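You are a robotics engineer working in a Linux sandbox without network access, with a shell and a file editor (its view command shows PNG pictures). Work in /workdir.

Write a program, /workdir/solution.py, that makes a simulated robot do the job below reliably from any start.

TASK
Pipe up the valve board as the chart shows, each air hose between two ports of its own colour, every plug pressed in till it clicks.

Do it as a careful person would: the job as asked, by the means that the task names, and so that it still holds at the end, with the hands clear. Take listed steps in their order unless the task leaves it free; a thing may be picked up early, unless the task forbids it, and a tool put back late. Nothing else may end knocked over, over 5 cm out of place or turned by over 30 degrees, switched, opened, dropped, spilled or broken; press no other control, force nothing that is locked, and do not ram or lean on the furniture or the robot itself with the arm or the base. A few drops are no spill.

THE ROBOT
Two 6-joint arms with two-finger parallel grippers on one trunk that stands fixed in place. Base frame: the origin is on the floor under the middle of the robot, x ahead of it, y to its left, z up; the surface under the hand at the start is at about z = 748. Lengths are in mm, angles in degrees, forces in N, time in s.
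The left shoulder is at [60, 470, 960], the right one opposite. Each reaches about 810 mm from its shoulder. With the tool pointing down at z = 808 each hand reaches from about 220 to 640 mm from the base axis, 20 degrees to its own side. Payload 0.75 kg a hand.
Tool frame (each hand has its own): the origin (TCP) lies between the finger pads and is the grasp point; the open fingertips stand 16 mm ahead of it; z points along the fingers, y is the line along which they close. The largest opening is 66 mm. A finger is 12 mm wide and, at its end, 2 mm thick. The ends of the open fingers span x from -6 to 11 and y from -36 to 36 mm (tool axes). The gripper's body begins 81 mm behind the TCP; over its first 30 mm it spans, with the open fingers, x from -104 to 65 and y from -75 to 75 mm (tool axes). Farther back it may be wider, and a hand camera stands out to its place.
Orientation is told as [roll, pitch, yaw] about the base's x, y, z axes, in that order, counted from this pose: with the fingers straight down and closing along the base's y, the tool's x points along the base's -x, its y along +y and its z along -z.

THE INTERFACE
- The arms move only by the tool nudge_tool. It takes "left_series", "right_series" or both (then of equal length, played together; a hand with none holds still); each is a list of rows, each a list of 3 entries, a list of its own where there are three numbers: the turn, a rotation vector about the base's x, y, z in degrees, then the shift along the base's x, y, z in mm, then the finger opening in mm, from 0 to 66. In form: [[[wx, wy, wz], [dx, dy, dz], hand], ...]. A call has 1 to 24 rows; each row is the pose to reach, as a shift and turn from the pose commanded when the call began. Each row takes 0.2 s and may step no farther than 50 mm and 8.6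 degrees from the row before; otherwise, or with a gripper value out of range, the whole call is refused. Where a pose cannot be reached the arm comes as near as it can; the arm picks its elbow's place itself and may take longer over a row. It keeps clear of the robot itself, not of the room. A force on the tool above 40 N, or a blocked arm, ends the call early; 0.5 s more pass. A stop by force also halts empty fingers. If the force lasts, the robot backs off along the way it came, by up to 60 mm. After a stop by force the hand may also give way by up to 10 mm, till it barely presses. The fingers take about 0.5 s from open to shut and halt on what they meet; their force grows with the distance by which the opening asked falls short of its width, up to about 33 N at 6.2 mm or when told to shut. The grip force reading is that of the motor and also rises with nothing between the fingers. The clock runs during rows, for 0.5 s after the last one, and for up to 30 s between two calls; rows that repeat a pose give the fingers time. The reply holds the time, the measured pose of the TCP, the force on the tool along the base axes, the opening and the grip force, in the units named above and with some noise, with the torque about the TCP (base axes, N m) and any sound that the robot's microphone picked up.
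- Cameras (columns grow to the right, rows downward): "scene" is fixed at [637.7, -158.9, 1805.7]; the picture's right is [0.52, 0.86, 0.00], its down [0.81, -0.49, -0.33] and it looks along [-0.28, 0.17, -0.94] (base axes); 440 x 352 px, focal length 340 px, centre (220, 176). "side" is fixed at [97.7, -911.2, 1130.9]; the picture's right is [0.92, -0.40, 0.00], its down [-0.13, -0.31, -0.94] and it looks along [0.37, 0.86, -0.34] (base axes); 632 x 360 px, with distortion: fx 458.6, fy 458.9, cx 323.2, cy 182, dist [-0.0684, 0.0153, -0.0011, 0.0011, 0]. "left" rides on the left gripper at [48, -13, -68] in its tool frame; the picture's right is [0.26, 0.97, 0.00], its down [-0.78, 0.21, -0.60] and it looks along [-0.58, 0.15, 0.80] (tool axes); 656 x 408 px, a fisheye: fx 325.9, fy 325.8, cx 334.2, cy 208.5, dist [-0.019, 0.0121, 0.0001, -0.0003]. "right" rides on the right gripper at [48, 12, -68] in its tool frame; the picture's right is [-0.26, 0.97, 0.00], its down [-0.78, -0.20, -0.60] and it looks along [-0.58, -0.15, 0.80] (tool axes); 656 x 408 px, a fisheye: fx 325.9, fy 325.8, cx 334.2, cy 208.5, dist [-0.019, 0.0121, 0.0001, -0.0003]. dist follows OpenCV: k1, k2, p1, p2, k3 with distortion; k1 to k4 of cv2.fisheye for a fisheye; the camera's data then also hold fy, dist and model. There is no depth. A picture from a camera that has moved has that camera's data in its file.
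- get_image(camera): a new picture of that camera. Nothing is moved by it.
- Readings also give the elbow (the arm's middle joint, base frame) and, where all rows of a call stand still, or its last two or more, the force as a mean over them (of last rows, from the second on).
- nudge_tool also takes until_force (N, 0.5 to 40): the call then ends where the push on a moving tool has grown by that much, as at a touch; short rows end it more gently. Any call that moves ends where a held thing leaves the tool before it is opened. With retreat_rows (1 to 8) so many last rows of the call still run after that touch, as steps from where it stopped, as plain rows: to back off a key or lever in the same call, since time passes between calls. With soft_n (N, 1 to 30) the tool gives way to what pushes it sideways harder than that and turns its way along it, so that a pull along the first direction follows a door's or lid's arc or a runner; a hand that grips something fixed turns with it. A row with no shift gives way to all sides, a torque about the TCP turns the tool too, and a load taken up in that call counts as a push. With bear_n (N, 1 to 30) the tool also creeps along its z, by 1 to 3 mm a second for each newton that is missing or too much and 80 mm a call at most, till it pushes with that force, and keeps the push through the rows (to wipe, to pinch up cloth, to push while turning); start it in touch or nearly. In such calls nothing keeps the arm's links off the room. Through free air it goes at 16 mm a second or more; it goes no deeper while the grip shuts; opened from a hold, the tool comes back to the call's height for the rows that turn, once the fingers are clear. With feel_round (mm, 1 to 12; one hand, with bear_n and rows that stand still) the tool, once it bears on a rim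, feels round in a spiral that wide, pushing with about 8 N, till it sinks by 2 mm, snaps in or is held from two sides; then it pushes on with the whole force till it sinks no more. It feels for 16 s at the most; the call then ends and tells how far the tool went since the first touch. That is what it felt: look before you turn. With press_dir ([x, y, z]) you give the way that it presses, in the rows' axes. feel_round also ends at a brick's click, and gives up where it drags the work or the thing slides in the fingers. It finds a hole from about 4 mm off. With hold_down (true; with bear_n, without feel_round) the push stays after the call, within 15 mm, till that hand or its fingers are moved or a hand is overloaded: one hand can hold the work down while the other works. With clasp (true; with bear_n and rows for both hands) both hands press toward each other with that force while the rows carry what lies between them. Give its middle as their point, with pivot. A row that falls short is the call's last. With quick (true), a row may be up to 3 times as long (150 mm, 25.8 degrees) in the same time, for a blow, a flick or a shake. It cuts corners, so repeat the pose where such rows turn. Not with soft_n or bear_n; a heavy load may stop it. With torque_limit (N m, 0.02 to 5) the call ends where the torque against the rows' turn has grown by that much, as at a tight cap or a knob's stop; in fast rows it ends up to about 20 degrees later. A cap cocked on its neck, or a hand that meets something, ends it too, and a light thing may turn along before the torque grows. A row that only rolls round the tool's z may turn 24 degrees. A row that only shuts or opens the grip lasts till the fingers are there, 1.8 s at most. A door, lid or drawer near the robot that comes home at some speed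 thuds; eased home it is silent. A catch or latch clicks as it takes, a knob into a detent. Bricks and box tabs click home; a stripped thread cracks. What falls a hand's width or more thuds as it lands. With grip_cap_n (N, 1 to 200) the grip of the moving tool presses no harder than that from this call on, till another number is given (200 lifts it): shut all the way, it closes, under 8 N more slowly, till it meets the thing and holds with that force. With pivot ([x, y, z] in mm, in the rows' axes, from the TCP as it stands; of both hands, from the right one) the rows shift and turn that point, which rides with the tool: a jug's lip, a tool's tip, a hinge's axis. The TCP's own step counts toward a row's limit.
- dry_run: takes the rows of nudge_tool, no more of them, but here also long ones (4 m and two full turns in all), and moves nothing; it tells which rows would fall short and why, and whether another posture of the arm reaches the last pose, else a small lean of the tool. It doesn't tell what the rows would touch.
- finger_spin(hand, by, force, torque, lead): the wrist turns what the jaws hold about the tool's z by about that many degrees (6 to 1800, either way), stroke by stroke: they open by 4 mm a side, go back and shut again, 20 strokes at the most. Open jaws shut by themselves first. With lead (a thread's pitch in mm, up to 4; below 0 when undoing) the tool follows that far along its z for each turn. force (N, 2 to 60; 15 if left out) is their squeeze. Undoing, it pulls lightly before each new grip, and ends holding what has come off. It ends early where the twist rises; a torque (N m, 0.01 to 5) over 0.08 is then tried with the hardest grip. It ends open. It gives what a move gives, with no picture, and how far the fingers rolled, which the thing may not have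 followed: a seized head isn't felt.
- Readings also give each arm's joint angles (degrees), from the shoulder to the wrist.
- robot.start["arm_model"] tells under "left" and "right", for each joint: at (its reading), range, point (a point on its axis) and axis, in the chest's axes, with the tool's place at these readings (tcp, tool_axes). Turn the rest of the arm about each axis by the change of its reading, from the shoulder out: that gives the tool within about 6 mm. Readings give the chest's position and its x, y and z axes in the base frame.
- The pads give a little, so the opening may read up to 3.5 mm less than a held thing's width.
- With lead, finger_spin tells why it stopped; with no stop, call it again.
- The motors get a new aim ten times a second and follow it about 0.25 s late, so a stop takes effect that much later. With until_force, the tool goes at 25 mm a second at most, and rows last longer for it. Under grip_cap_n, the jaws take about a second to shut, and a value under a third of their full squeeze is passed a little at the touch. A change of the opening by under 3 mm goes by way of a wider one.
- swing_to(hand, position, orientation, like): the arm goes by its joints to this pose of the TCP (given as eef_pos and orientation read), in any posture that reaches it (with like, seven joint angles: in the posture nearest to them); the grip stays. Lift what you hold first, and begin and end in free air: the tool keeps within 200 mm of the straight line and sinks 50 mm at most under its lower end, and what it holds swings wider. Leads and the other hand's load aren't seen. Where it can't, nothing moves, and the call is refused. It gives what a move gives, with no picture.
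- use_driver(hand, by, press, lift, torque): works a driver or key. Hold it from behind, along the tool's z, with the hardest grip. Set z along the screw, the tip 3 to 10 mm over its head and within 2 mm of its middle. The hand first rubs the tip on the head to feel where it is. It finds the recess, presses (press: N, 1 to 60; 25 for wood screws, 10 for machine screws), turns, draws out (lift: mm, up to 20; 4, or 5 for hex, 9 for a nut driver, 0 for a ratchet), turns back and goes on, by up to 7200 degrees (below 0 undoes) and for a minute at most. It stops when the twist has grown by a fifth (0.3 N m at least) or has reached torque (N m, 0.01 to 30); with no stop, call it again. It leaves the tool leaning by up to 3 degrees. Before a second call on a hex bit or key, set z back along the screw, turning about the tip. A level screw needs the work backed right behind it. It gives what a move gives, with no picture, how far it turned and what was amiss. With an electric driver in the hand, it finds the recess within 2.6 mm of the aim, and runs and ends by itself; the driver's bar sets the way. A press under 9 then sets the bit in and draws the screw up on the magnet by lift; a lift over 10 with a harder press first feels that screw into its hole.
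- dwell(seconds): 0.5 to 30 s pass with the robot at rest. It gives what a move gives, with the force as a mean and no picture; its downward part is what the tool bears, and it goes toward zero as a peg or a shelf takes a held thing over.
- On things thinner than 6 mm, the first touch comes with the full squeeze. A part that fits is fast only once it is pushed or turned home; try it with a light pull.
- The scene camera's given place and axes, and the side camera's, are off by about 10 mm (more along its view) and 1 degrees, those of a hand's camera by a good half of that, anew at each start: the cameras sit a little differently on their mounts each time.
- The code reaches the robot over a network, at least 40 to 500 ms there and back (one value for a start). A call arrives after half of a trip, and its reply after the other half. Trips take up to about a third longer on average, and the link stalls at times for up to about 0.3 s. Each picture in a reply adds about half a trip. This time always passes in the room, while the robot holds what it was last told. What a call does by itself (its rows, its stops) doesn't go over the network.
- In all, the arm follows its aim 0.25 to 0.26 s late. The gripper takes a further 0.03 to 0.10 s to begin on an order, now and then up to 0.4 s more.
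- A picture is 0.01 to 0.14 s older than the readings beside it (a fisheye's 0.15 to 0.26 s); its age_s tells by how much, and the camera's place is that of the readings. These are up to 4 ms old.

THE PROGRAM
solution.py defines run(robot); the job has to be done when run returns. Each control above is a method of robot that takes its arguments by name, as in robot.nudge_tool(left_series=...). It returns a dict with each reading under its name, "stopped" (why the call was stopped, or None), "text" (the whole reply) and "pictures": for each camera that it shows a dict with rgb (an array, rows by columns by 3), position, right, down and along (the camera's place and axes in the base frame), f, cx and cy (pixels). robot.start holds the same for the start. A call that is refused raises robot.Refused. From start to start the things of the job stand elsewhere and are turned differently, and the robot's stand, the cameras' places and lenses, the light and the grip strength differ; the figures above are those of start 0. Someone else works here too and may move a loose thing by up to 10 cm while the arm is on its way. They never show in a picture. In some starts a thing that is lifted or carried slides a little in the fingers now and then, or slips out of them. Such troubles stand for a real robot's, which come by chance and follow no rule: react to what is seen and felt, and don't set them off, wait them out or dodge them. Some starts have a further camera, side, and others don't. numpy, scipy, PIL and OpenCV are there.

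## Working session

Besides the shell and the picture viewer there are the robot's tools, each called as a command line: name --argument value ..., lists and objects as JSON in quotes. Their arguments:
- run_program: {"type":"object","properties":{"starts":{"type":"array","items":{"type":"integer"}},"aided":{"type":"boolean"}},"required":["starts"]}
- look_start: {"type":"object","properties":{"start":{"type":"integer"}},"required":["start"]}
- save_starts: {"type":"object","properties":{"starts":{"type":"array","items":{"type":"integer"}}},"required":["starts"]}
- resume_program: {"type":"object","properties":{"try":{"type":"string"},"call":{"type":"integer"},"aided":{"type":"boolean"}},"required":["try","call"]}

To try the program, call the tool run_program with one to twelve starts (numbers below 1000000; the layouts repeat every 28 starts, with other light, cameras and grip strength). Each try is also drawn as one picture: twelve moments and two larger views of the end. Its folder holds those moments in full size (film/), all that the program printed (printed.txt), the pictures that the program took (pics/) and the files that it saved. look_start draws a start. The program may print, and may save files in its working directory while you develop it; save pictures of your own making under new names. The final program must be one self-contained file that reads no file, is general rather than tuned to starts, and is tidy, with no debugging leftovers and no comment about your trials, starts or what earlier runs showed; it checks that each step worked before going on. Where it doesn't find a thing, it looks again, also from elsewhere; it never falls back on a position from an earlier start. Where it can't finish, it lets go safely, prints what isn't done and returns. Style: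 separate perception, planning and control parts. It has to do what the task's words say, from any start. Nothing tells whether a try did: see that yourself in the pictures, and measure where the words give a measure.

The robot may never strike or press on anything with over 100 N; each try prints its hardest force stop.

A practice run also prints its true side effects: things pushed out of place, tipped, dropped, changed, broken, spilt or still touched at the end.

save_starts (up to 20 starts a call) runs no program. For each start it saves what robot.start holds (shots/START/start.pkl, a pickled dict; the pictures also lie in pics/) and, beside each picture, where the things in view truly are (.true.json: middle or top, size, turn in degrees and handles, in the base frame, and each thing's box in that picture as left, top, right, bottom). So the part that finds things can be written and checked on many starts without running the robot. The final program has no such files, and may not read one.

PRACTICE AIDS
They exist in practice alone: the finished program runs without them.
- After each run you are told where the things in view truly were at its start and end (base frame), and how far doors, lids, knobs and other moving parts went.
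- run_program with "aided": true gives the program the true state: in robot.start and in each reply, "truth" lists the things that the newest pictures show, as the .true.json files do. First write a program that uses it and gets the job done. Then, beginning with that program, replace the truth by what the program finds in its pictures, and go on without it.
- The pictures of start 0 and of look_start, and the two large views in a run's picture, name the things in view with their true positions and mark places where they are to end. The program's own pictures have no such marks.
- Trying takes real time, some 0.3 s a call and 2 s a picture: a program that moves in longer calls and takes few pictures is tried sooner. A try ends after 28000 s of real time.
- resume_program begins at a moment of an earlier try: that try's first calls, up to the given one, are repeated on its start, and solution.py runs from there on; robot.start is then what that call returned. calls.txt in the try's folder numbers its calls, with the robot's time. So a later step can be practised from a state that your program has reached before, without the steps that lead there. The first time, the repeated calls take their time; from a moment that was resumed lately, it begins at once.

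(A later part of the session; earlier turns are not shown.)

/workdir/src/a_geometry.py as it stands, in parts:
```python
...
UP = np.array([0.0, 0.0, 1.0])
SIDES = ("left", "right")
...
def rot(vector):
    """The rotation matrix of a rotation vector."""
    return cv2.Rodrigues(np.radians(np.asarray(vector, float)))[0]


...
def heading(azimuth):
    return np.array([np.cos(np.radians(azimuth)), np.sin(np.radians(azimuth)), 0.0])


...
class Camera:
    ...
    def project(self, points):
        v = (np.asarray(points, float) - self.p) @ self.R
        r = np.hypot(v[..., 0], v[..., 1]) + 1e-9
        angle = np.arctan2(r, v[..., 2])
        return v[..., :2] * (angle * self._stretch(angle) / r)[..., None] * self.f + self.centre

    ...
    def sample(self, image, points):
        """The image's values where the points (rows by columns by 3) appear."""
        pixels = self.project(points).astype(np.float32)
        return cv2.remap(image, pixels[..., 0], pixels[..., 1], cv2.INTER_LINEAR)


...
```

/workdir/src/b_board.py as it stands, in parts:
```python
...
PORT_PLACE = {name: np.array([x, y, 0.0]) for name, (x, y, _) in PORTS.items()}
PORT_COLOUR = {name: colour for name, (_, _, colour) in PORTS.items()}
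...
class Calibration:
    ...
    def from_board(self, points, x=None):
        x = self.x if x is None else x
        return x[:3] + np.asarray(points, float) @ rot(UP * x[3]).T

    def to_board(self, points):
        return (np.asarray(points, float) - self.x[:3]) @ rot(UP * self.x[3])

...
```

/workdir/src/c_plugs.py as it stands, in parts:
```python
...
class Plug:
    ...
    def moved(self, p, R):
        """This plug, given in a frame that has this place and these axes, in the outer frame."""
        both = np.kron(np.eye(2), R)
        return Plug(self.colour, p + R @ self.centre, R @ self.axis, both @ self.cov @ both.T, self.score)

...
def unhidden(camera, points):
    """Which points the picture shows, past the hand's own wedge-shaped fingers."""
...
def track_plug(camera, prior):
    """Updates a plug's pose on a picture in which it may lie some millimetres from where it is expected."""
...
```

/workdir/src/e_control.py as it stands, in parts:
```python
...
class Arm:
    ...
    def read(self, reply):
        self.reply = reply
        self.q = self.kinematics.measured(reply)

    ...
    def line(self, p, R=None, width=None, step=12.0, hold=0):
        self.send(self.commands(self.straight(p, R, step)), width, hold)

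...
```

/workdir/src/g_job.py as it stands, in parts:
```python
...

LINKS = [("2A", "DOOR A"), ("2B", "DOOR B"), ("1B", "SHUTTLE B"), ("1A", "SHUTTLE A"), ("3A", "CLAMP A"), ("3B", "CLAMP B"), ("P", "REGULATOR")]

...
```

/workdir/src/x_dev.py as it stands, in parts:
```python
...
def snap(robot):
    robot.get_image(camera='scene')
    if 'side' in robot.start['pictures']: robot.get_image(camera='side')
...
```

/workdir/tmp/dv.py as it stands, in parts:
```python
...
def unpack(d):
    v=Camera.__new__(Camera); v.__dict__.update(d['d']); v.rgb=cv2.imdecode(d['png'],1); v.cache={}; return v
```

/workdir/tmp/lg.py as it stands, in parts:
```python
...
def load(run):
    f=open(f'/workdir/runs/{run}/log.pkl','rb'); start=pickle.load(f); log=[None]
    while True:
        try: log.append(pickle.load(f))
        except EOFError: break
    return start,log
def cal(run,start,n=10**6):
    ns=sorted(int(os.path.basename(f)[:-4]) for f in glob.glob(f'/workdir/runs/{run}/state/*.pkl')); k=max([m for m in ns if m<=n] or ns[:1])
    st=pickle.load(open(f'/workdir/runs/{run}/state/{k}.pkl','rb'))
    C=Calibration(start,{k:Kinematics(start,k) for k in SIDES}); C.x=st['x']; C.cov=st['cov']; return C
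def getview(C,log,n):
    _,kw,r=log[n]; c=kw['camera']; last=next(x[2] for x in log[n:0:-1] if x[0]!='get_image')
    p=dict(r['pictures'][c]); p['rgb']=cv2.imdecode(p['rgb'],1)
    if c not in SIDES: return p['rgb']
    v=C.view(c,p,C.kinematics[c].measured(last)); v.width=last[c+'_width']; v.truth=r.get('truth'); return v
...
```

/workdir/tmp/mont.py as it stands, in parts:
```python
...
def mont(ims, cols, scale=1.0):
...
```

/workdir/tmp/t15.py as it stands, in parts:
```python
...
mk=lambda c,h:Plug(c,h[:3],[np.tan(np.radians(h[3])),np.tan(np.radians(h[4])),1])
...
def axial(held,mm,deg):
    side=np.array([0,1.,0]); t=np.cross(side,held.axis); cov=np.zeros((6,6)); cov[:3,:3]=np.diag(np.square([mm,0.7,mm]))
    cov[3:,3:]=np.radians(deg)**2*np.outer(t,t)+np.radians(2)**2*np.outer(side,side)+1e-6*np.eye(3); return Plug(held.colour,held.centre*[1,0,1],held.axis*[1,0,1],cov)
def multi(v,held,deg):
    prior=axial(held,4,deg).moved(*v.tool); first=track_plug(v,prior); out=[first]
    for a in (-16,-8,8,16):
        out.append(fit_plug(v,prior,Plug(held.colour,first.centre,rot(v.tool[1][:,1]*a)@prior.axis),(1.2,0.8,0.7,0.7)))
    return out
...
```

View /workdir/tmp/o.png

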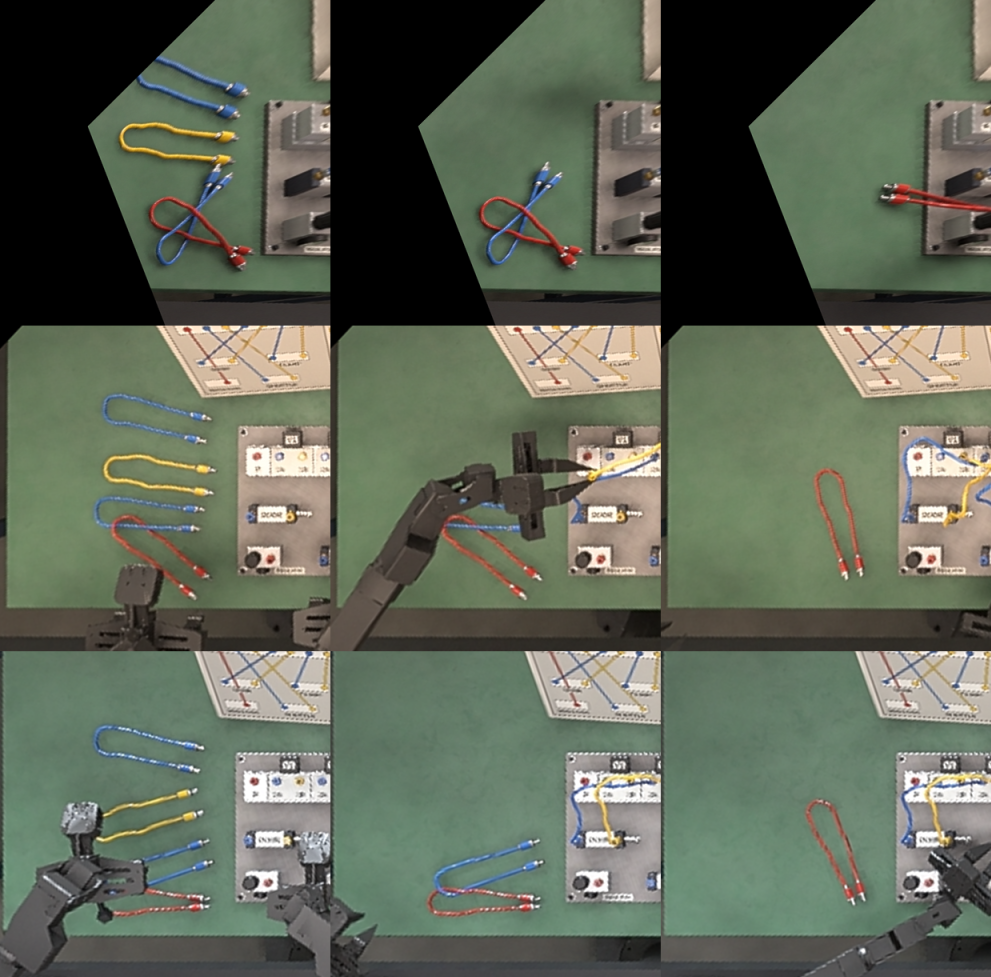

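```bash
cd /workdir; cat tmp/t15.py; cat tmp/mkh.py; cat tmp/lg.py; cat tmp/ed.py; grep -h "commanded pose" runs/011*/log.txt | head -2
```

```text
exec(open('/workdir/tmp/dv.py').read())
D=pickle.load(open('tmp/hovers.pkl','rb'))
mk=lambda c,h:Plug(c,h[:3],[np.tan(np.radians(h[3])),np.tan(np.radians(h[4])),1])
def old(v,held): return track_plug(v,held.blurred((4,1,4),(1,2,1)).moved(*v.tool))
def axial(held,mm,deg):
    side=np.array([0,1.,0]); t=np.cross(side,held.axis); cov=np.zeros((6,6)); cov[:3,:3]=np.diag(np.square([mm,0.7,mm]))
    cov[3:,3:]=np.radians(deg)**2*np.outer(t,t)+np.radians(2)**2*np.outer(side,side)+1e-6*np.eye(3); return Plug(held.colour,held.centre*[1,0,1],held.axis*[1,0,1],cov)
def multi(v,held,deg):
    prior=axial(held,4,deg).moved(*v.tool); first=track_plug(v,prior); out=[first]
    for a in (-16,-8,8,16):
        out.append(fit_plug(v,prior,Plug(held.colour,first.centre,rot(v.tool[1][:,1]*a)@prior.axis),(1.2,0.8,0.7,0.7)))
    return out
if __name__=='__main__':
  for d in D:
    if d['true'] is None: continue
    v=unpack(d); held=mk(PORT_COLOUR[d['port']],d['prior']); H=heading(d['az'])
    def f(p): e=d['true']-p.centre-9*p.axis; return '%4.1f %3.0f(%.2f)'%(e@H,np.degrees(p.axis@H),p.score)
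    print(d['run'][4:].replace('start',''),d['n'],d['port'][:9].ljust(9),v.side[0],'tilt%2d'%d['tilt'],'|',f(old(v,held)),'|',' '.join(f(p) for p in multi(v,held,10)[:5:2]))
# dataset of hover views
exec(open('/workdir/tmp/lg.py').read())
import re
num=lambda s:[float(x) for x in re.findall(r'-?\d+\.?\d*(?:e-?\d+)?',s)]
things=lambda t:(t['things'] if isinstance(t,dict) else t or [])
DATA=[]
for run in sorted(os.path.basename(d) for pre in sys.argv[1:] for d in glob.glob('runs/'+pre+'*')):
    start,log=load(run); L=open(f'runs/{run}/log.txt').read().splitlines(); C=cal(run,start)
    G=[np.array(x['centre'])-C.port(p) for l in log[1:] if l[0]=='get_image' and l[1]['camera']=='scene' for x in things(l[2].get('truth')) for p in PORTS if 'plug' in x['name'] and np.linalg.norm(np.array(x['centre'])-C.port(p)-9*UP)<9]
    if len(G)<3: continue
    g=np.median(G,0)*[1,1,0]; seen=set(); holds={}
    for i,l in enumerate(L):
        if ' hold ' in l and ' hover ' not in L[i+1]:
            n=int(l[1:].split()[0]); holds[log[n][1]['camera']]=num(l.split('hold')[1])
        if ' hover ' in l:
            n=int(l[1:].split()[0]); port,az=re.search(r'hover (.*?) (-?\d+) ports',l).groups(); az=float(az); h=num(L[i-1].split('hold')[1])
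            C=cal(run,start,n); v=getview(C,log,n); st=pickle.load(open(f'runs/{run}/state/%d.pkl'%max(int(os.path.basename(f)[:-4]) for f in glob.glob(f'runs/{run}/state/*') if int(os.path.basename(f)[:-4])<=n),'rb'))
            v2=C.learn(v,[p for p in PORTS if p not in st['seated']]); pl=Plug(PORT_COLOUR[port],h[:3],[np.tan(np.radians(h[3])),np.tan(np.radians(h[4])),1]).moved(*v2.tool)
            T=[x for x in things(v.truth) if 'plug' in x['name'] and np.linalg.norm(x['centre']-pl.centre)<25]
            d=dict(v2.__dict__); d.pop('cache'); png=cv2.imencode('.png',d.pop('rgb'))[1]; d.pop('truth',None)
            DATA.append(dict(run=run,n=n,port=port,az=az,d=d,png=png,prior=holds[v.side],old=h,true=np.array(T[0]['centre'])-g if T else None,tilt=T[0].get('tilt') if T else None,again=port in seen)); seen.add(port)
pickle.dump(DATA,open('tmp/hovers.pkl','wb')); print(len(DATA),sum(d['true'] is not None for d in DATA))
exec(open('/workdir/tmp/dv.py').read())
def load(run):
    f=open(f'/workdir/runs/{run}/log.pkl','rb'); start=pickle.load(f); log=[None]
    while True:
        try: log.append(pickle.load(f))
        except EOFError: break
    return start,log
def cal(run,start,n=10**6):
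    ns=sorted(int(os.path.basename(f)[:-4]) for f in glob.glob(f'/workdir/runs/{run}/state/*.pkl')); k=max([m for m in ns if m<=n] or ns[:1])
    st=pickle.load(open(f'/workdir/runs/{run}/state/{k}.pkl','rb'))
    C=Calibration(start,{k:Kinematics(start,k) for k in SIDES}); C.x=st['x']; C.cov=st['cov']; return C
def getview(C,log,n):
    _,kw,r=log[n]; c=kw['camera']; last=next(x[2] for x in log[n:0:-1] if x[0]!='get_image')
    p=dict(r['pictures'][c]); p['rgb']=cv2.imdecode(p['rgb'],1)
    if c not in SIDES: return p['rgb']
    v=C.view(c,p,C.kinematics[c].measured(last)); v.width=last[c+'_width']; v.truth=r.get('truth'); return v
def poses(run,a,b,side):
    start,log=load(run); C=cal(run,start,a)
    for n in range(a,b+1):
        name,kw,r=log[n]
        if name=='get_image': continue
        q=C.kinematics[side].measured(r); p,R=C.tool(side,q)
        print(n,name,[(k[0],len(v)) for k,v in kw.items() if 'series' in k],p,'az %.0f el %.0f'%(azimuth_of(R[:,2]),-np.degrees(np.arcsin(R[2,2]))),q.round(1),r[side+'_contact_force'],r[side+'_width'])
def sub(path,*pairs):
    s=open('/workdir/src/'+path).read()
    for a,b in zip(pairs[::2],pairs[1::2]):
        assert s.count(a)==1,(path,s.count(a),a[:60]); s=s.replace(a,b)
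    open('/workdir/src/'+path,'w').write(s)
def put(path,name,new):
    """replace top-level def/class 'name' (or method 'Class.name') by new text"""
    import re
    s=open('/workdir/src/'+path).read()
    if '.' in name:
        c,m=name.split('.'); i0=s.index('class '+c); r=re.compile(r'^    def '+m+r'\(.*?(?=^    def |^    @|^\n\n\S|\Z)',re.S|re.M).search(s,i0)
        tail='\n' if s[r.end():].startswith('    ') else ''
        s=s[:r.start()]+new.strip('\n')+'\n'+tail+s[r.end():] if new else s[:r.start()]+s[r.end():]
    else:
        r=re.compile(r'^(def|class) '+name+r'\b.*?(?=^\n\n\S|\Z)',re.S|re.M).search(s)
        s=s[:r.start()]+new.strip('\n')+'\n'+s[r.end():] if new else s[:r.start()]+s[r.end()+2:]
    open('/workdir/src/'+path,'w').write(s)
[185 345s]    TEXT ['stopped in row 2 (right hand): the force on the tool passed its limit at 40 N (the readings are from after the stop); the commanded pose is now the measured one']
[185 345s] TROUBLE stopped in row 2 (right hand): the force on the tool passed its limit at 40 N (the readings are from after the stop); the commanded pose is now the measured one
```

```bash
cd /workdir; cat > tmp/t16.py <<'E'
exec(open('/workdir/tmp/t15.py').read().split("if __name__")[0])
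R=[]
for d in D:
    if d['true'] is None: continue
    v=unpack(d); held=mk(PORT_COLOUR[d['port']],d['prior']); H=heading(d['az']); A=heading(d['az']+90)
    def f(p): e=d['true']-p.centre-9*p.axis; return [e@H,e@A,np.degrees(p.axis@H),np.degrees(p.axis@A),p.score]
    tight=track_plug(v,axial(held,4,2).moved(*v.tool)); ms=multi(v,held,8); best=max(ms,key=lambda p:p.score)
    R.append([d['tilt']]+f(tight)+f(best))
    if tight.score<0.25 or best.score>tight.score+0.1 or d['tilt']>5: print(d['run'][:3],d['run'][9:],d['n'],d['port'][:9].ljust(9),v.side[0],d['tilt'],np.round(f(tight),2),np.round(f(best),2))
R=np.array(R); ok=(R[:,0]<5)&(R[:,5]>.2); print(len(R),ok.sum()); print(R[ok].mean(0),R[ok].std(0))
E
OMP_NUM_THREADS=1 python3 tmp/t16.py
```

```text
010 12 172 2A        r 1 [ 1.61 -1.81  1.52  0.64  0.12] [-2.69 -1.79 12.43  2.02  0.16]
011 20 85 2A        r 4 [ 1.09 -0.86  0.8   0.37  0.19] [ 1.41 -0.91 -0.45  0.64  0.2 ]
011 20 106 DOOR A    l 2 [ 2.16 -0.49 -0.67 -1.33  0.11] [ 1.98 -0.53 -1.05 -1.6   0.12]
011 20 436 3A        r 5 [ 2.4  -0.44  0.85 -0.07  0.01] [ 6.01 -1.42 -9.3   1.8   0.01]
011 20 557 3A        r 4 [ 1.27 -1.13 -0.01 -1.49  0.01] [ 0.99 -1.05 -0.18 -1.37  0.01]
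011 20 708 3A        r 3 [ 3.71 -1.07  0.25 -1.55  0.01] [ 5.92 -1.65  2.29 -1.88  0.01]
011 20 829 3A        r 4 [ 4.9  -1.46 -0.32 -1.74  0.  ] [ 4.76 -1.42 -0.37 -1.56  0.  ]
011 20 931 1B        l 4 [0.56 0.19 1.24 0.66 0.24] [0.42 0.18 1.69 0.7  0.24]
011 5 642 REGULATOR r 16 [-6.26  0.18 -1.46 -2.45  0.43] [  2.28  -0.36 -18.78  -1.36   0.79]
011 5 672 REGULATOR r 4 [-0.14  1.44 -0.17 -0.19  0.02] [-2.24  0.1  12.58  1.51  0.03]
011 5 731 REGULATOR r 5 [-3.86 -0.22  1.23  0.8   0.01] [-9.56 -0.32 -8.35 -0.24  0.06]
011 7 223 DOOR B    l 3 [ 1.    3.72 -1.62  0.26  0.04] [ 2.3   3.89 -5.12 -0.23  0.06]
011 7 283 3A        r 1 [ 0.88  0.31 -0.75 -0.42  0.17] [ 1.26  0.28 -1.75 -0.52  0.18]
011 7 304 CLAMP A   l 9 [-2.31  0.01  0.12  2.39  0.36] [  2.2    0.39 -12.25   2.19   0.46]
46 31
[ 2.32  1.67  0.02 -0.94  0.15  0.41  1.8  -0.01 -1.86  0.16  0.43] [1.3  0.99 0.63 1.51 0.98 0.09 0.83 0.64 2.42 1.07 0.09]
```

```bash
cd /workdir; cat tmp/hv.py | head -30; python3 tmp/hv.py 011_start5 672 011_start5 731 011_start7 223 011_start20 106 011_start0 587 011_start7 283; python3 -c "
import cv2; print(cv2.imread('/workdir/tmp/o.png').shape)"
```

```text
exec(open('/workdir/tmp/lg.py').read())
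import re
num=lambda s:[float(x) for x in re.findall(r'-?\d+\.?\d*(?:e-?\d+)?',s)]
def hoverpic(run,n,crop=True):
    start,log=load(run); C=cal(run,start,n); v=getview(C,log,n); L=[l for l in open(f'/workdir/runs/{run}/log.txt') if l.startswith(f'[{n} ')]
    h=[num(l.split('hold')[1]) for l in L if ' hold ' in l]; plugs=[]
    if h: h=h[0]; plugs=[Plug('blue',h[:3],[np.tan(np.radians(h[3])),np.tan(np.radians(h[4])),1],score=h[8]).moved(*v.tool)]
    im=draw(v,plugs,mask=False)
    for name in PORTS:
        x=v.project(C.port(name))
        if v.shows(x): cv2.circle(im,tuple(np.round(x*8).astype(int)),12,(0,255,0),-1,cv2.LINE_AA,3)
    cv2.putText(im,f'{run[4:]} {n}',(170,290 if crop else 400),0,0.5,(0,255,0),1)
    return im[:300,160:520] if crop else im
if __name__=='__main__':
    a=sys.argv[1:]; cv2.imwrite('/workdir/tmp/o.png',mont([hoverpic(r,int(n)) for r,n in zip(a[::2],a[1::2])],3,1.15))
(690, 1242, 3)
```

View /workdir/tmp/o.png

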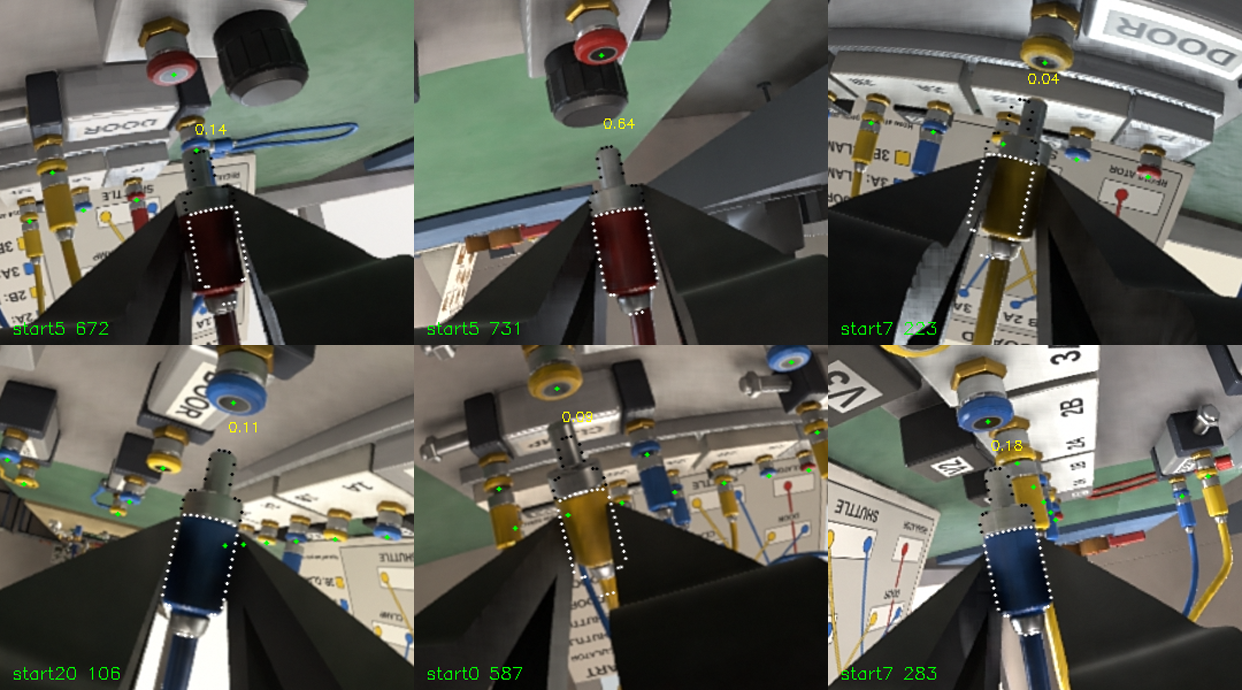

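```bash
cd /workdir; cat tmp/dv.py; python3 - <<'E'
import json,glob,numpy as np
B=np.load('tmp/boards.npy')
for s in range(28):
    T={}
    for f in glob.glob(f'shots/{s}/pics/*.true.json'):
        t=json.load(open(f)); t=t['things'] if isinstance(t,dict) else t
        for x in t:
            if 'chart' in x['name']: T[x['name']]=x
    if s==0: print({k:{a:b for a,b in v.items() if a!='box'} for k,v in T.items()})
    for k,x in T.items():
        a=np.radians(B[s][3]); d=np.array(x.get('centre',x.get('top')))-B[s][:3]
        print(s,np.round([d[0]*np.cos(a)+d[1]*np.sin(a),-d[0]*np.sin(a)+d[1]*np.cos(a)]),x.get('yaw',x.get('turn')),round(B[s][3]),end=' | ')
E
ls shots/0 shots/0/pics; cat shots/0/pics/000_scene.true.json | head -c 900
```

```text
# dev helpers
import pickle,numpy as np,cv2,sys,glob,json,os
sys.path.insert(0,'/workdir/tmp'); from mont import mont
np.set_printoptions(precision=2,suppress=True,linewidth=200)
for f in('a_geometry.py','b_board.py','c_plugs.py','d_plan.py'):
    if os.path.exists('/workdir/src/'+f): exec(compile(open('/workdir/src/'+f).read(),f,'exec'))
def load7(s):
    start,log,marks=pickle.load(open(f'/workdir/runs/007_start{s}/log.pkl','rb'))
    K={k:Kinematics(start,k) for k in SIDES}; C=Calibration(start,K); M={t:d for k,t,d in marks}; C.x=M['cal']['x']; C.cov=M['cal']['cov']
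    V={}; last=start
    for i,(n,kw,r) in enumerate(log):
        if n!='get_image': last=r
        elif kw['camera'] in SIDES:
            c=kw['camera']; v=C.view(c,r['pictures'][c],K[c].measured(last)); v.width=last[c+'_width']; v.truth=r['truth']; V[i+1]=v
    return C,V,M,{t:k for k,t,d in marks}
def rectify(v,c,a,s=(-25,30),t=12,k=12):
    n=unit(np.cross(a,c-v.p)); S,T=np.meshgrid(np.arange(s[1],s[0],-1/k),np.arange(-t,t,1/k),indexing='ij')
    px=v.project(c+S[...,None]*a+T[...,None]*n).astype(np.float32)
    return cv2.remap(v.rgb,px[...,0],px[...,1],cv2.INTER_CUBIC)[...,::-1].copy()
def draw(v,plugs,mask=True):
    im=v.rgb[...,::-1].copy()
    if mask:
        m=unhidden(v,v.p+400*v.ray(np.stack(np.meshgrid(np.arange(656),np.arange(408)),-1))); e=cv2.Canny((m*255).astype(np.uint8),50,100)>0; im[e]=(255,0,255)
    for p in plugs:
        pts,_,col=plug_edges(v,p.centre,p.axis)
        for x,k in zip(v.project(pts),col): cv2.circle(im,tuple(np.round(x*8).astype(int)),6,(255,255,255) if k else (0,0,0),-1,cv2.LINE_AA,3)
        x=v.project(p.tip+5*p.axis); cv2.putText(im,'%.2f'%p.score,(int(x[0]),int(x[1])),0,0.4,(0,255,255),1)
    return im
def unpack(d):
    v=Camera.__new__(Camera); v.__dict__.update(d['d']); v.rgb=cv2.imdecode(d['png'],1); v.cache={}; return v
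{}
shots/0:
pics
start.pkl

shots/0/pics:
000_left.json
000_left.png
000_left.true.json
000_right.json
000_right.png
000_right.true.json
000_scene.json
000_scene.png
000_scene.true.json
000_side.json
000_side.png
000_side.true.json
{"time_s": 0.0, "things": [{"name": "red air hose", "centre": [346.0, 304.0, 746.0], "corners": [[270.0, 244.0, 746.0], [307.0, 216.0, 746.0], [407.0, 354.0, 746.0], [382.0, 378.0, 751.0]], "top_z": 751.0, "box": [265, 137, 319, 157]}, {"name": "red hose plug", "centre": [255.0, 225.0, 746.0], "size": [14.0, 12.0, 38.0], "yaw": -39.0, "tilt": 90, "foot_top_z": [737.0, 756.0], "box": [253, 134, 266, 139]}, {"name": "red hose plug", "centre": [292.0, 197.0, 746.0], "size": [14.0, 12.0, 38.0], "yaw": -37.0, "tilt": 90, "foot_top_z": [737.0, 756.0], "box": [252, 147, 265, 152]}, {"name": "blue air hose", "centre": [413.0, 336.0, 745.0], "corners": [[385.0, 247.0, 748.0], [425.0, 239.0, 746.0], [437.0, 410.0, 743.0], [399.0, 413.0, 743.0]], "top_z": 749.0, "box": [285, 143, 334, 175]}, {"name": "blue hose plug", "centre": [384.0, 223.0, 747.0], "size": [14.0, 12.0, 38.0], "yaw": -10.0, "tilt"
```

```bash
cd /workdir; python3 - <<'E'
import json,glob,numpy as np,cv2,sys
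sys.path.insert(0,'tmp'); from mont import mont
N=set()
for f in glob.glob('shots/*/pics/*.true.json'):
    for x in json.load(open(f))['things']: N.add(x['name'])
print(sorted(N))
ims=[cv2.imread(f'shots/{s}/pics/000_{c}.png') for s,c in((1,'left'),(1,'right'),(11,'right'),(13,'left'))]
cv2.imwrite('tmp/o.png',mont(ims,2,.9))
E
ls runs/011_start0/pics | grep png | head -20 | tr '\n' ' '
```

```text
['blue air hose', 'blue hose plug', 'red air hose', 'red hose plug', 'yellow air hose', 'yellow hose plug']
000_left.png 000_right.png 000_scene.png 000_side.png 006_right.png 010_right.png 013_right.png 017_right.png 021_right.png 023_right.png 027_left.png 031_left.png 034_left.png 038_left.png 041_left.png 043_left.png 049_left.png 052_left.png 054_left.png 060_right.png 
```

View /workdir/tmp/o.png

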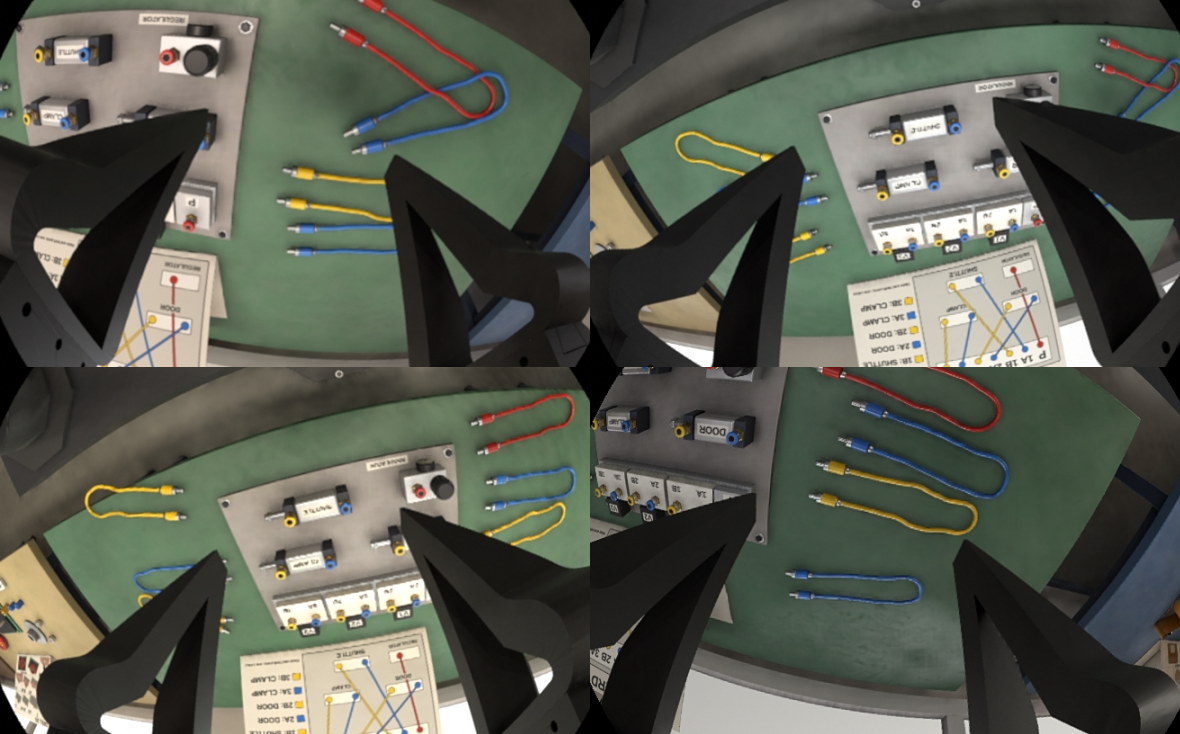

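```bash
cd /workdir; cat > tmp/t17.py <<'E'
exec(open('/workdir/tmp/lg.py').read())
run='011_start0'; start,log=load(run); C=cal(run,start,60)
ns=[n for n in range(1,420) if log[n][0]=='get_image' and log[n][1]['camera'] in SIDES]
V={n:getview(C,log,n) for n in ns}
g=C.from_board(np.array([[110+z*.4,y,z-55] for y in range(-230,231,40) for z in range(0,260,40)]))
sc=sorted(((unhidden(v,g).mean(),n) for n,v in V.items()),reverse=True)
print(sc[:12],C.x[:4])
pick=[sc[0][1]]
for s,n in sc:
    if len(pick)<4 and all(np.linalg.norm(V[n].p-V[m].p)>130 for m in pick): pick.append(n)
print(pick,[(V[n].side,C.to_board(V[n].p).round()) for n in pick])
cv2.imwrite('tmp/o.png',mont([V[n].rgb[...,::-1].copy() for n in pick],2,1))
E
python3 tmp/t17.py
```

```text
[(np.float64(0.8690476190476191), 73), (np.float64(0.8214285714285714), 78), (np.float64(0.8095238095238095), 360), (np.float64(0.8095238095238095), 357), (np.float64(0.7976190476190477), 76), (np.float64(0.7857142857142857), 16), (np.float64(0.7738095238095238), 362), (np.float64(0.7738095238095238), 18), (np.float64(0.7619047619047619), 31), (np.float64(0.7261904761904762), 33), (np.float64(0.7142857142857143), 353), (np.float64(0.7142857142857143), 352)] [535.93 -52.95 796.18  -0.37]
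[73, 16, 5, 21] [('right', array([-274.,   33.,  283.])), ('right', array([-235.,   -9.,   85.])), ('right', array([-147.,  -77.,  227.])), ('left', array([-154.,   83.,  233.]))]
```

View /workdir/tmp/o.png

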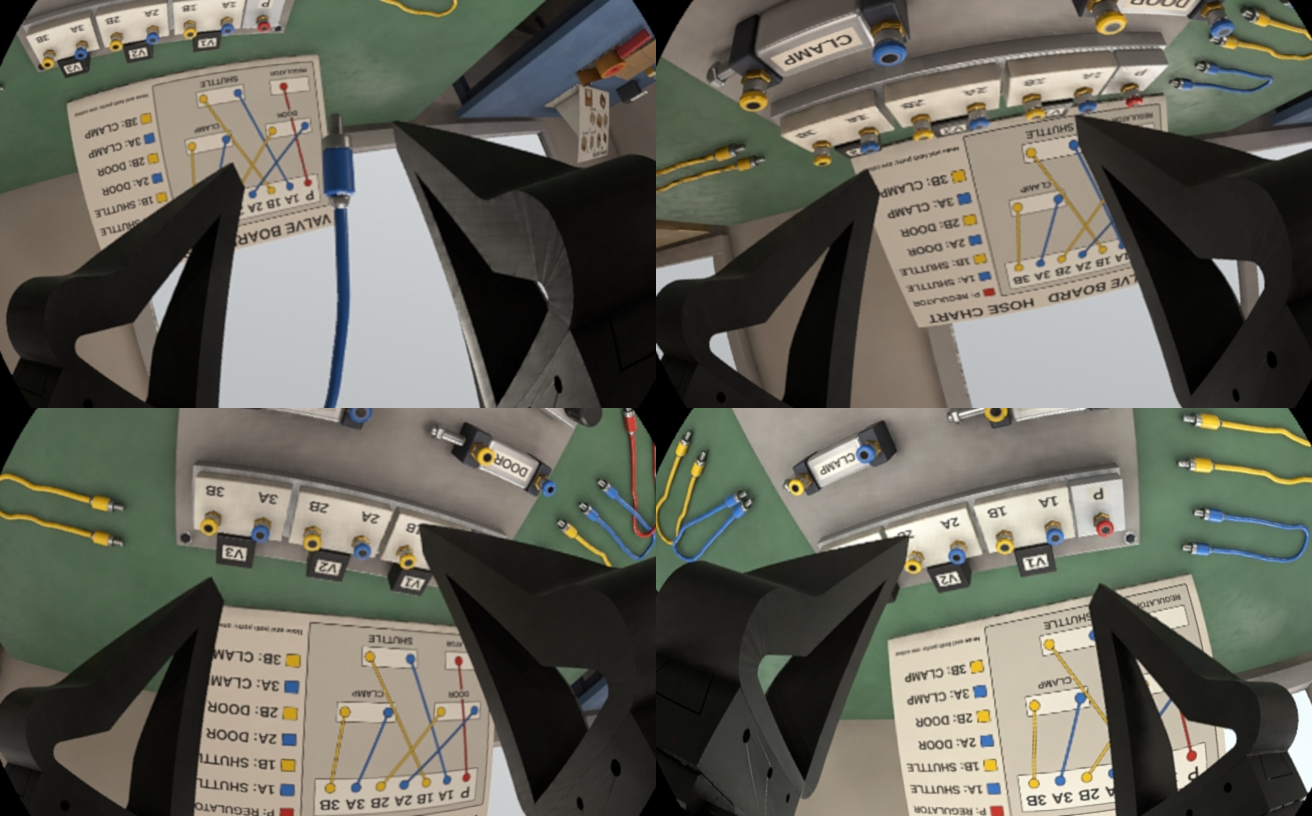

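```bash
cd /workdir; cat > tmp/t18.py <<'E'
exec(open('/workdir/tmp/lg.py').read())
from scipy.optimize import least_squares as lsq
run='011_start0'; start,log=load(run); C=cal(run,start,60)
V={n:getview(C,log,n) for n in (73,16,5,21)}
O={5:{'SHUTTLE B':(370,249),'SHUTTLE A':(411,251),'REGULATOR':(459,253),'CLAMP B':(345,304),'CLAMP A':(388,304),'DOOR B':(441,304),'DOOR A':(474,302),'3B':(331,380),'3A':(356,379),'2B':(381,378),'2A':(404,376),'1B':(426,374),'1A':(447,372),'P':(466,369)},
73:{'SHUTTLE B':(203,99),'SHUTTLE A':(238,93),'REGULATOR':(283,87),'CLAMP B':(191,146),'CLAMP A':(226,139),'DOOR B':(272,131),'DOOR A':(305,125),'1B':(271,190),'1A':(290,186),'P':(307,183)},
16:{'SHUTTLE B':(375,152),'SHUTTLE A':(418,145),'CLAMP B':(362,207),'CLAMP A':(402,199),'3B':(362,268),'3A':(385,263),'2B':(406,258),'2A':(427,254),'1B':(446,249)},
21:{'SHUTTLE B':(393,237),'CLAMP B':(379,298),'CLAMP A':(424,290),'3B':(377,375),'3A':(405,372),'P':(535,347)}}
def model(x,names):
    R=rot(UP*x[3])@rot([0,-x[4],0]); P=np.array([PORT_PLACE[n] for n in names])*x[5]
    return C.from_board(x[:3]+P@R.T)
def res(x): return np.concatenate([(V[n].project(model(x,o))-np.array(list(o.values()))).ravel() for n,o in O.items()])
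r=lsq(res,[200,50,100,0,50,.7]); print(r.x,np.abs(r.fun).max(),r.fun.std())
x=r.x; R=rot(UP*x[3])@rot([0,-x[4],0])
u,w=np.meshgrid(np.arange(90,-240,-.6),np.arange(200,-340,-.6),indexing='ij')
g=C.from_board(x[:3]+np.stack([u,w,0*u],-1)@R.T)
ims=[V[n].sample(V[n].rgb,g)[...,::-1].copy() for n in (73,16)]
for im in ims:
    for k in range(-200,100,50): cv2.putText(im,str(k),(0,int((90-k)/.6)),0,.5,(0,0,255)); cv2.line(im,(0,int((90-k)/.6)),(60,int((90-k)/.6)),(0,0,255))
    for k in range(-300,201,50): cv2.putText(im,str(k),(int((200-k)/.6),20),0,.5,(0,0,255)); cv2.line(im,(int((200-k)/.6),0),(int((200-k)/.6),40),(0,0,255))
cv2.imwrite('tmp/o.png',mont(ims,2,.75))
E
python3 tmp/t18.py
```

```text
[225.29 120.14 130.23   0.74  63.95   0.78] 7.269649657859304 2.873942636193548
```

View /workdir/tmp/o.png

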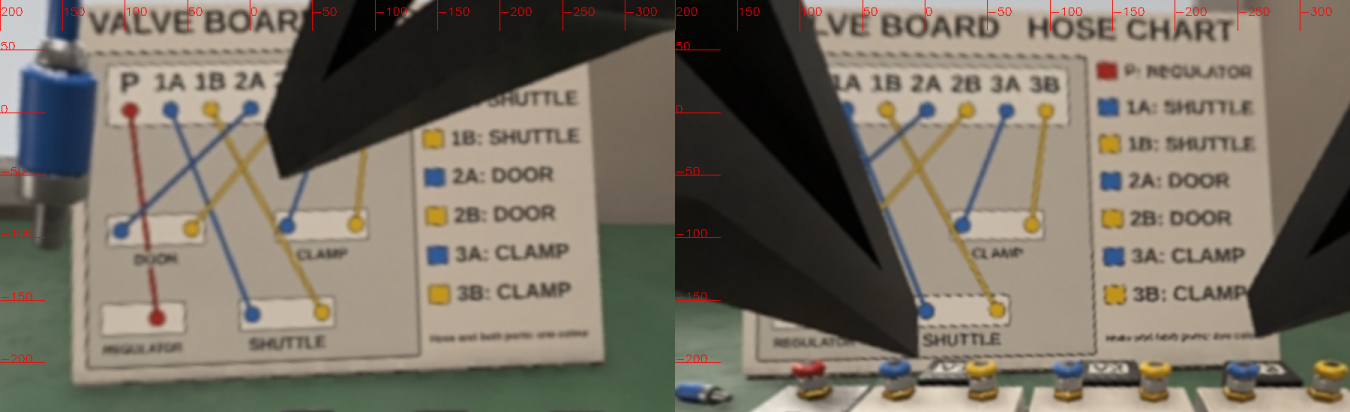

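```bash
cd /workdir; sed -i 's/for n in names\])\*x\[5\]/for n in names])*[x[5],x[6],0]/; s/\[200,50,100,0,50,.7\]/[200,50,100,0,50,.7,.7]/' tmp/t18.py; python3 tmp/t18.py
```

```text
[229.97 120.4  132.93   4.21  60.03   0.83   0.72] 1.1336852041784482 0.4386627761660292
```

View /workdir/tmp/o.png

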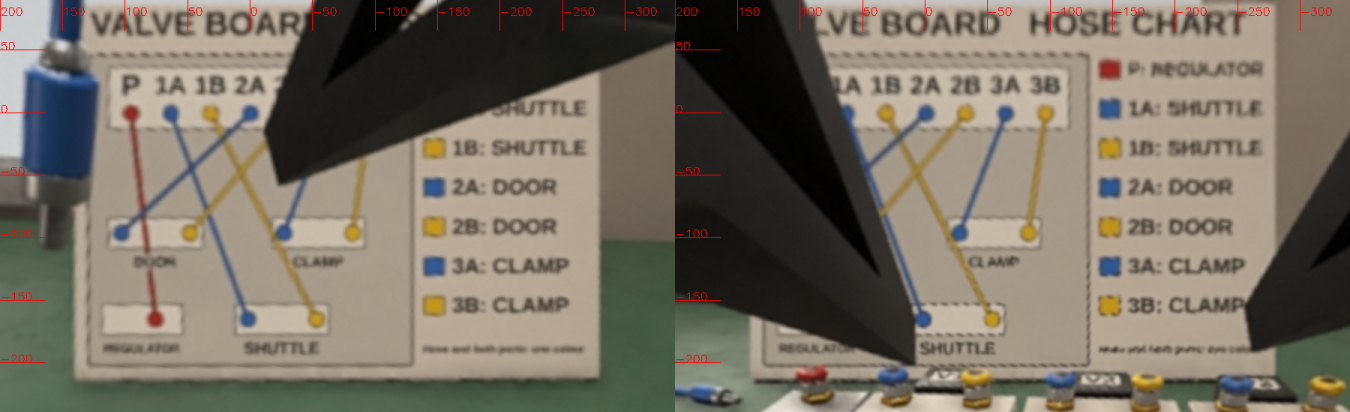

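```bash
cd /workdir; python3 - <<'E'
import re,glob,numpy as np
num=lambda s:[float(x) for x in re.findall(r'-?\d+\.?\d*',s)]
miss=[];hit=[];snap=[];bad=[]
for f in glob.glob('runs/011*/log.txt'):
    cur=None;seq=[]
    for l in open(f):
        if ' try ' in l or ' hover ' in l or 'TROUBLE' in l or 'LINK' in l or 'SEAT' in l:
            if seq:
                if any(s[2] for s in seq): hit.append([s[1] for s in seq[:2]]); k=next(i for i,s in enumerate(seq) if s[2]); snap.append((seq[k][0],seq[k][1],seq[k-1][1]))
                elif len(seq)==2: miss.append([s[1] for s in seq])
                else: bad.append((f[9:16],[round(s[1]) for s in seq]))
            seq=[]
        if ' push ' in l:
            n=num(l.split('push')[1]); seq.append((n[0],-n[3],'snap' in l))
miss=np.array(miss);hit=np.array(hit);snap=np.array(snap)
print('miss d7',np.percentile(miss[:,1],[0,10,50,75,90,97,100]).round(1),len(miss)); print('miss d4',np.percentile(miss[:,0],[0,10,50,75,90,97,100]).round(1))
print('hit d4',np.sort(hit[:,0]).round(1)); print('hit d7',np.sort(hit[:,1]).round(1)); print('snap depth',np.sort(snap[:,1]).round(1)); print('before',np.sort(snap[:,2]).round(0))
for b in bad: print(b)
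E
```

```text
miss d7 [-0.3 -0.1  0.5  1.   2.6  3.4  3.8] 129
miss d4 [-0.4 -0.2  0.3  0.6  1.2  1.7  2.3]
hit d4 [1.4 1.7 1.8 1.9 1.9 1.9 2.2 2.3 2.3 2.4 2.6 2.6 2.7 2.8 2.8 2.8 2.8 2.9
 2.9 2.9 3.  3.  3.  3.2 3.3 3.3 3.5 3.5 3.5 3.5 3.5 3.6 3.6 3.8 3.9 3.9
 4.  4.1 4.4 4.7 5.1 5.1 5.2]
hit d7 [4.  4.2 5.  5.1 5.1 5.1 5.1 5.2 5.2 5.3 5.3 5.5 5.5 5.6 5.6 5.7 5.7 5.8
 5.9 5.9 5.9 6.  6.  6.  6.2 6.2 6.2 6.2 6.3 6.3 6.3 6.4 6.4 6.5 6.6 6.6
 6.7 6.7 6.9 7.1 7.1 7.2 7.2]
snap depth [10.3 10.4 10.7 11.  11.  11.1 11.2 11.2 11.2 11.2 11.3 11.3 11.4 11.4
 11.4 11.4 11.4 11.6 11.6 11.6 11.7 11.7 11.7 11.7 11.8 11.8 11.8 11.8
 11.9 11.9 11.9 12.  12.  12.  12.1 12.1 12.2 12.2 12.2 12.3 12.3 12.4
 12.4]
before [ 6.  7.  7.  7.  7.  7.  7.  7.  7.  7.  7.  7.  8.  8.  8.  8.  8.  8.
  8.  8.  8.  8.  8.  8.  8.  8.  8.  8.  8.  8.  8.  9.  9.  9. 10. 10.
 10. 10. 10. 10. 11. 11. 11.]
('start7/', [11, 11, 11, 12, 13])
('start5/', [10, 11, 11, 11, 12, 12, 12, 12, 12, 14, 17, 17, 20, 25, 15, 1, -15, -30, -26])
('start5/', [14, 17, 17, 17, 17])
('start4/', [7, 12, 12, 12, 12, 12, 13, 13, 13, 14, 14, 20])
('start0/', [7, 8, 9, 9, 9, 9, 9, 9, 9, 10, 11, 11, 11, 12, 6, -1, -10, -18, -15])
('start0/', [4, 11, 23, 33, 35, 36, 36, 36, 36, 36, 36, 36, 36, 36, 19, -1, -23, -45, -54])
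('start2/', [1, 10, 12, 12, 12, 12, 12, 12, 12, 12])
```

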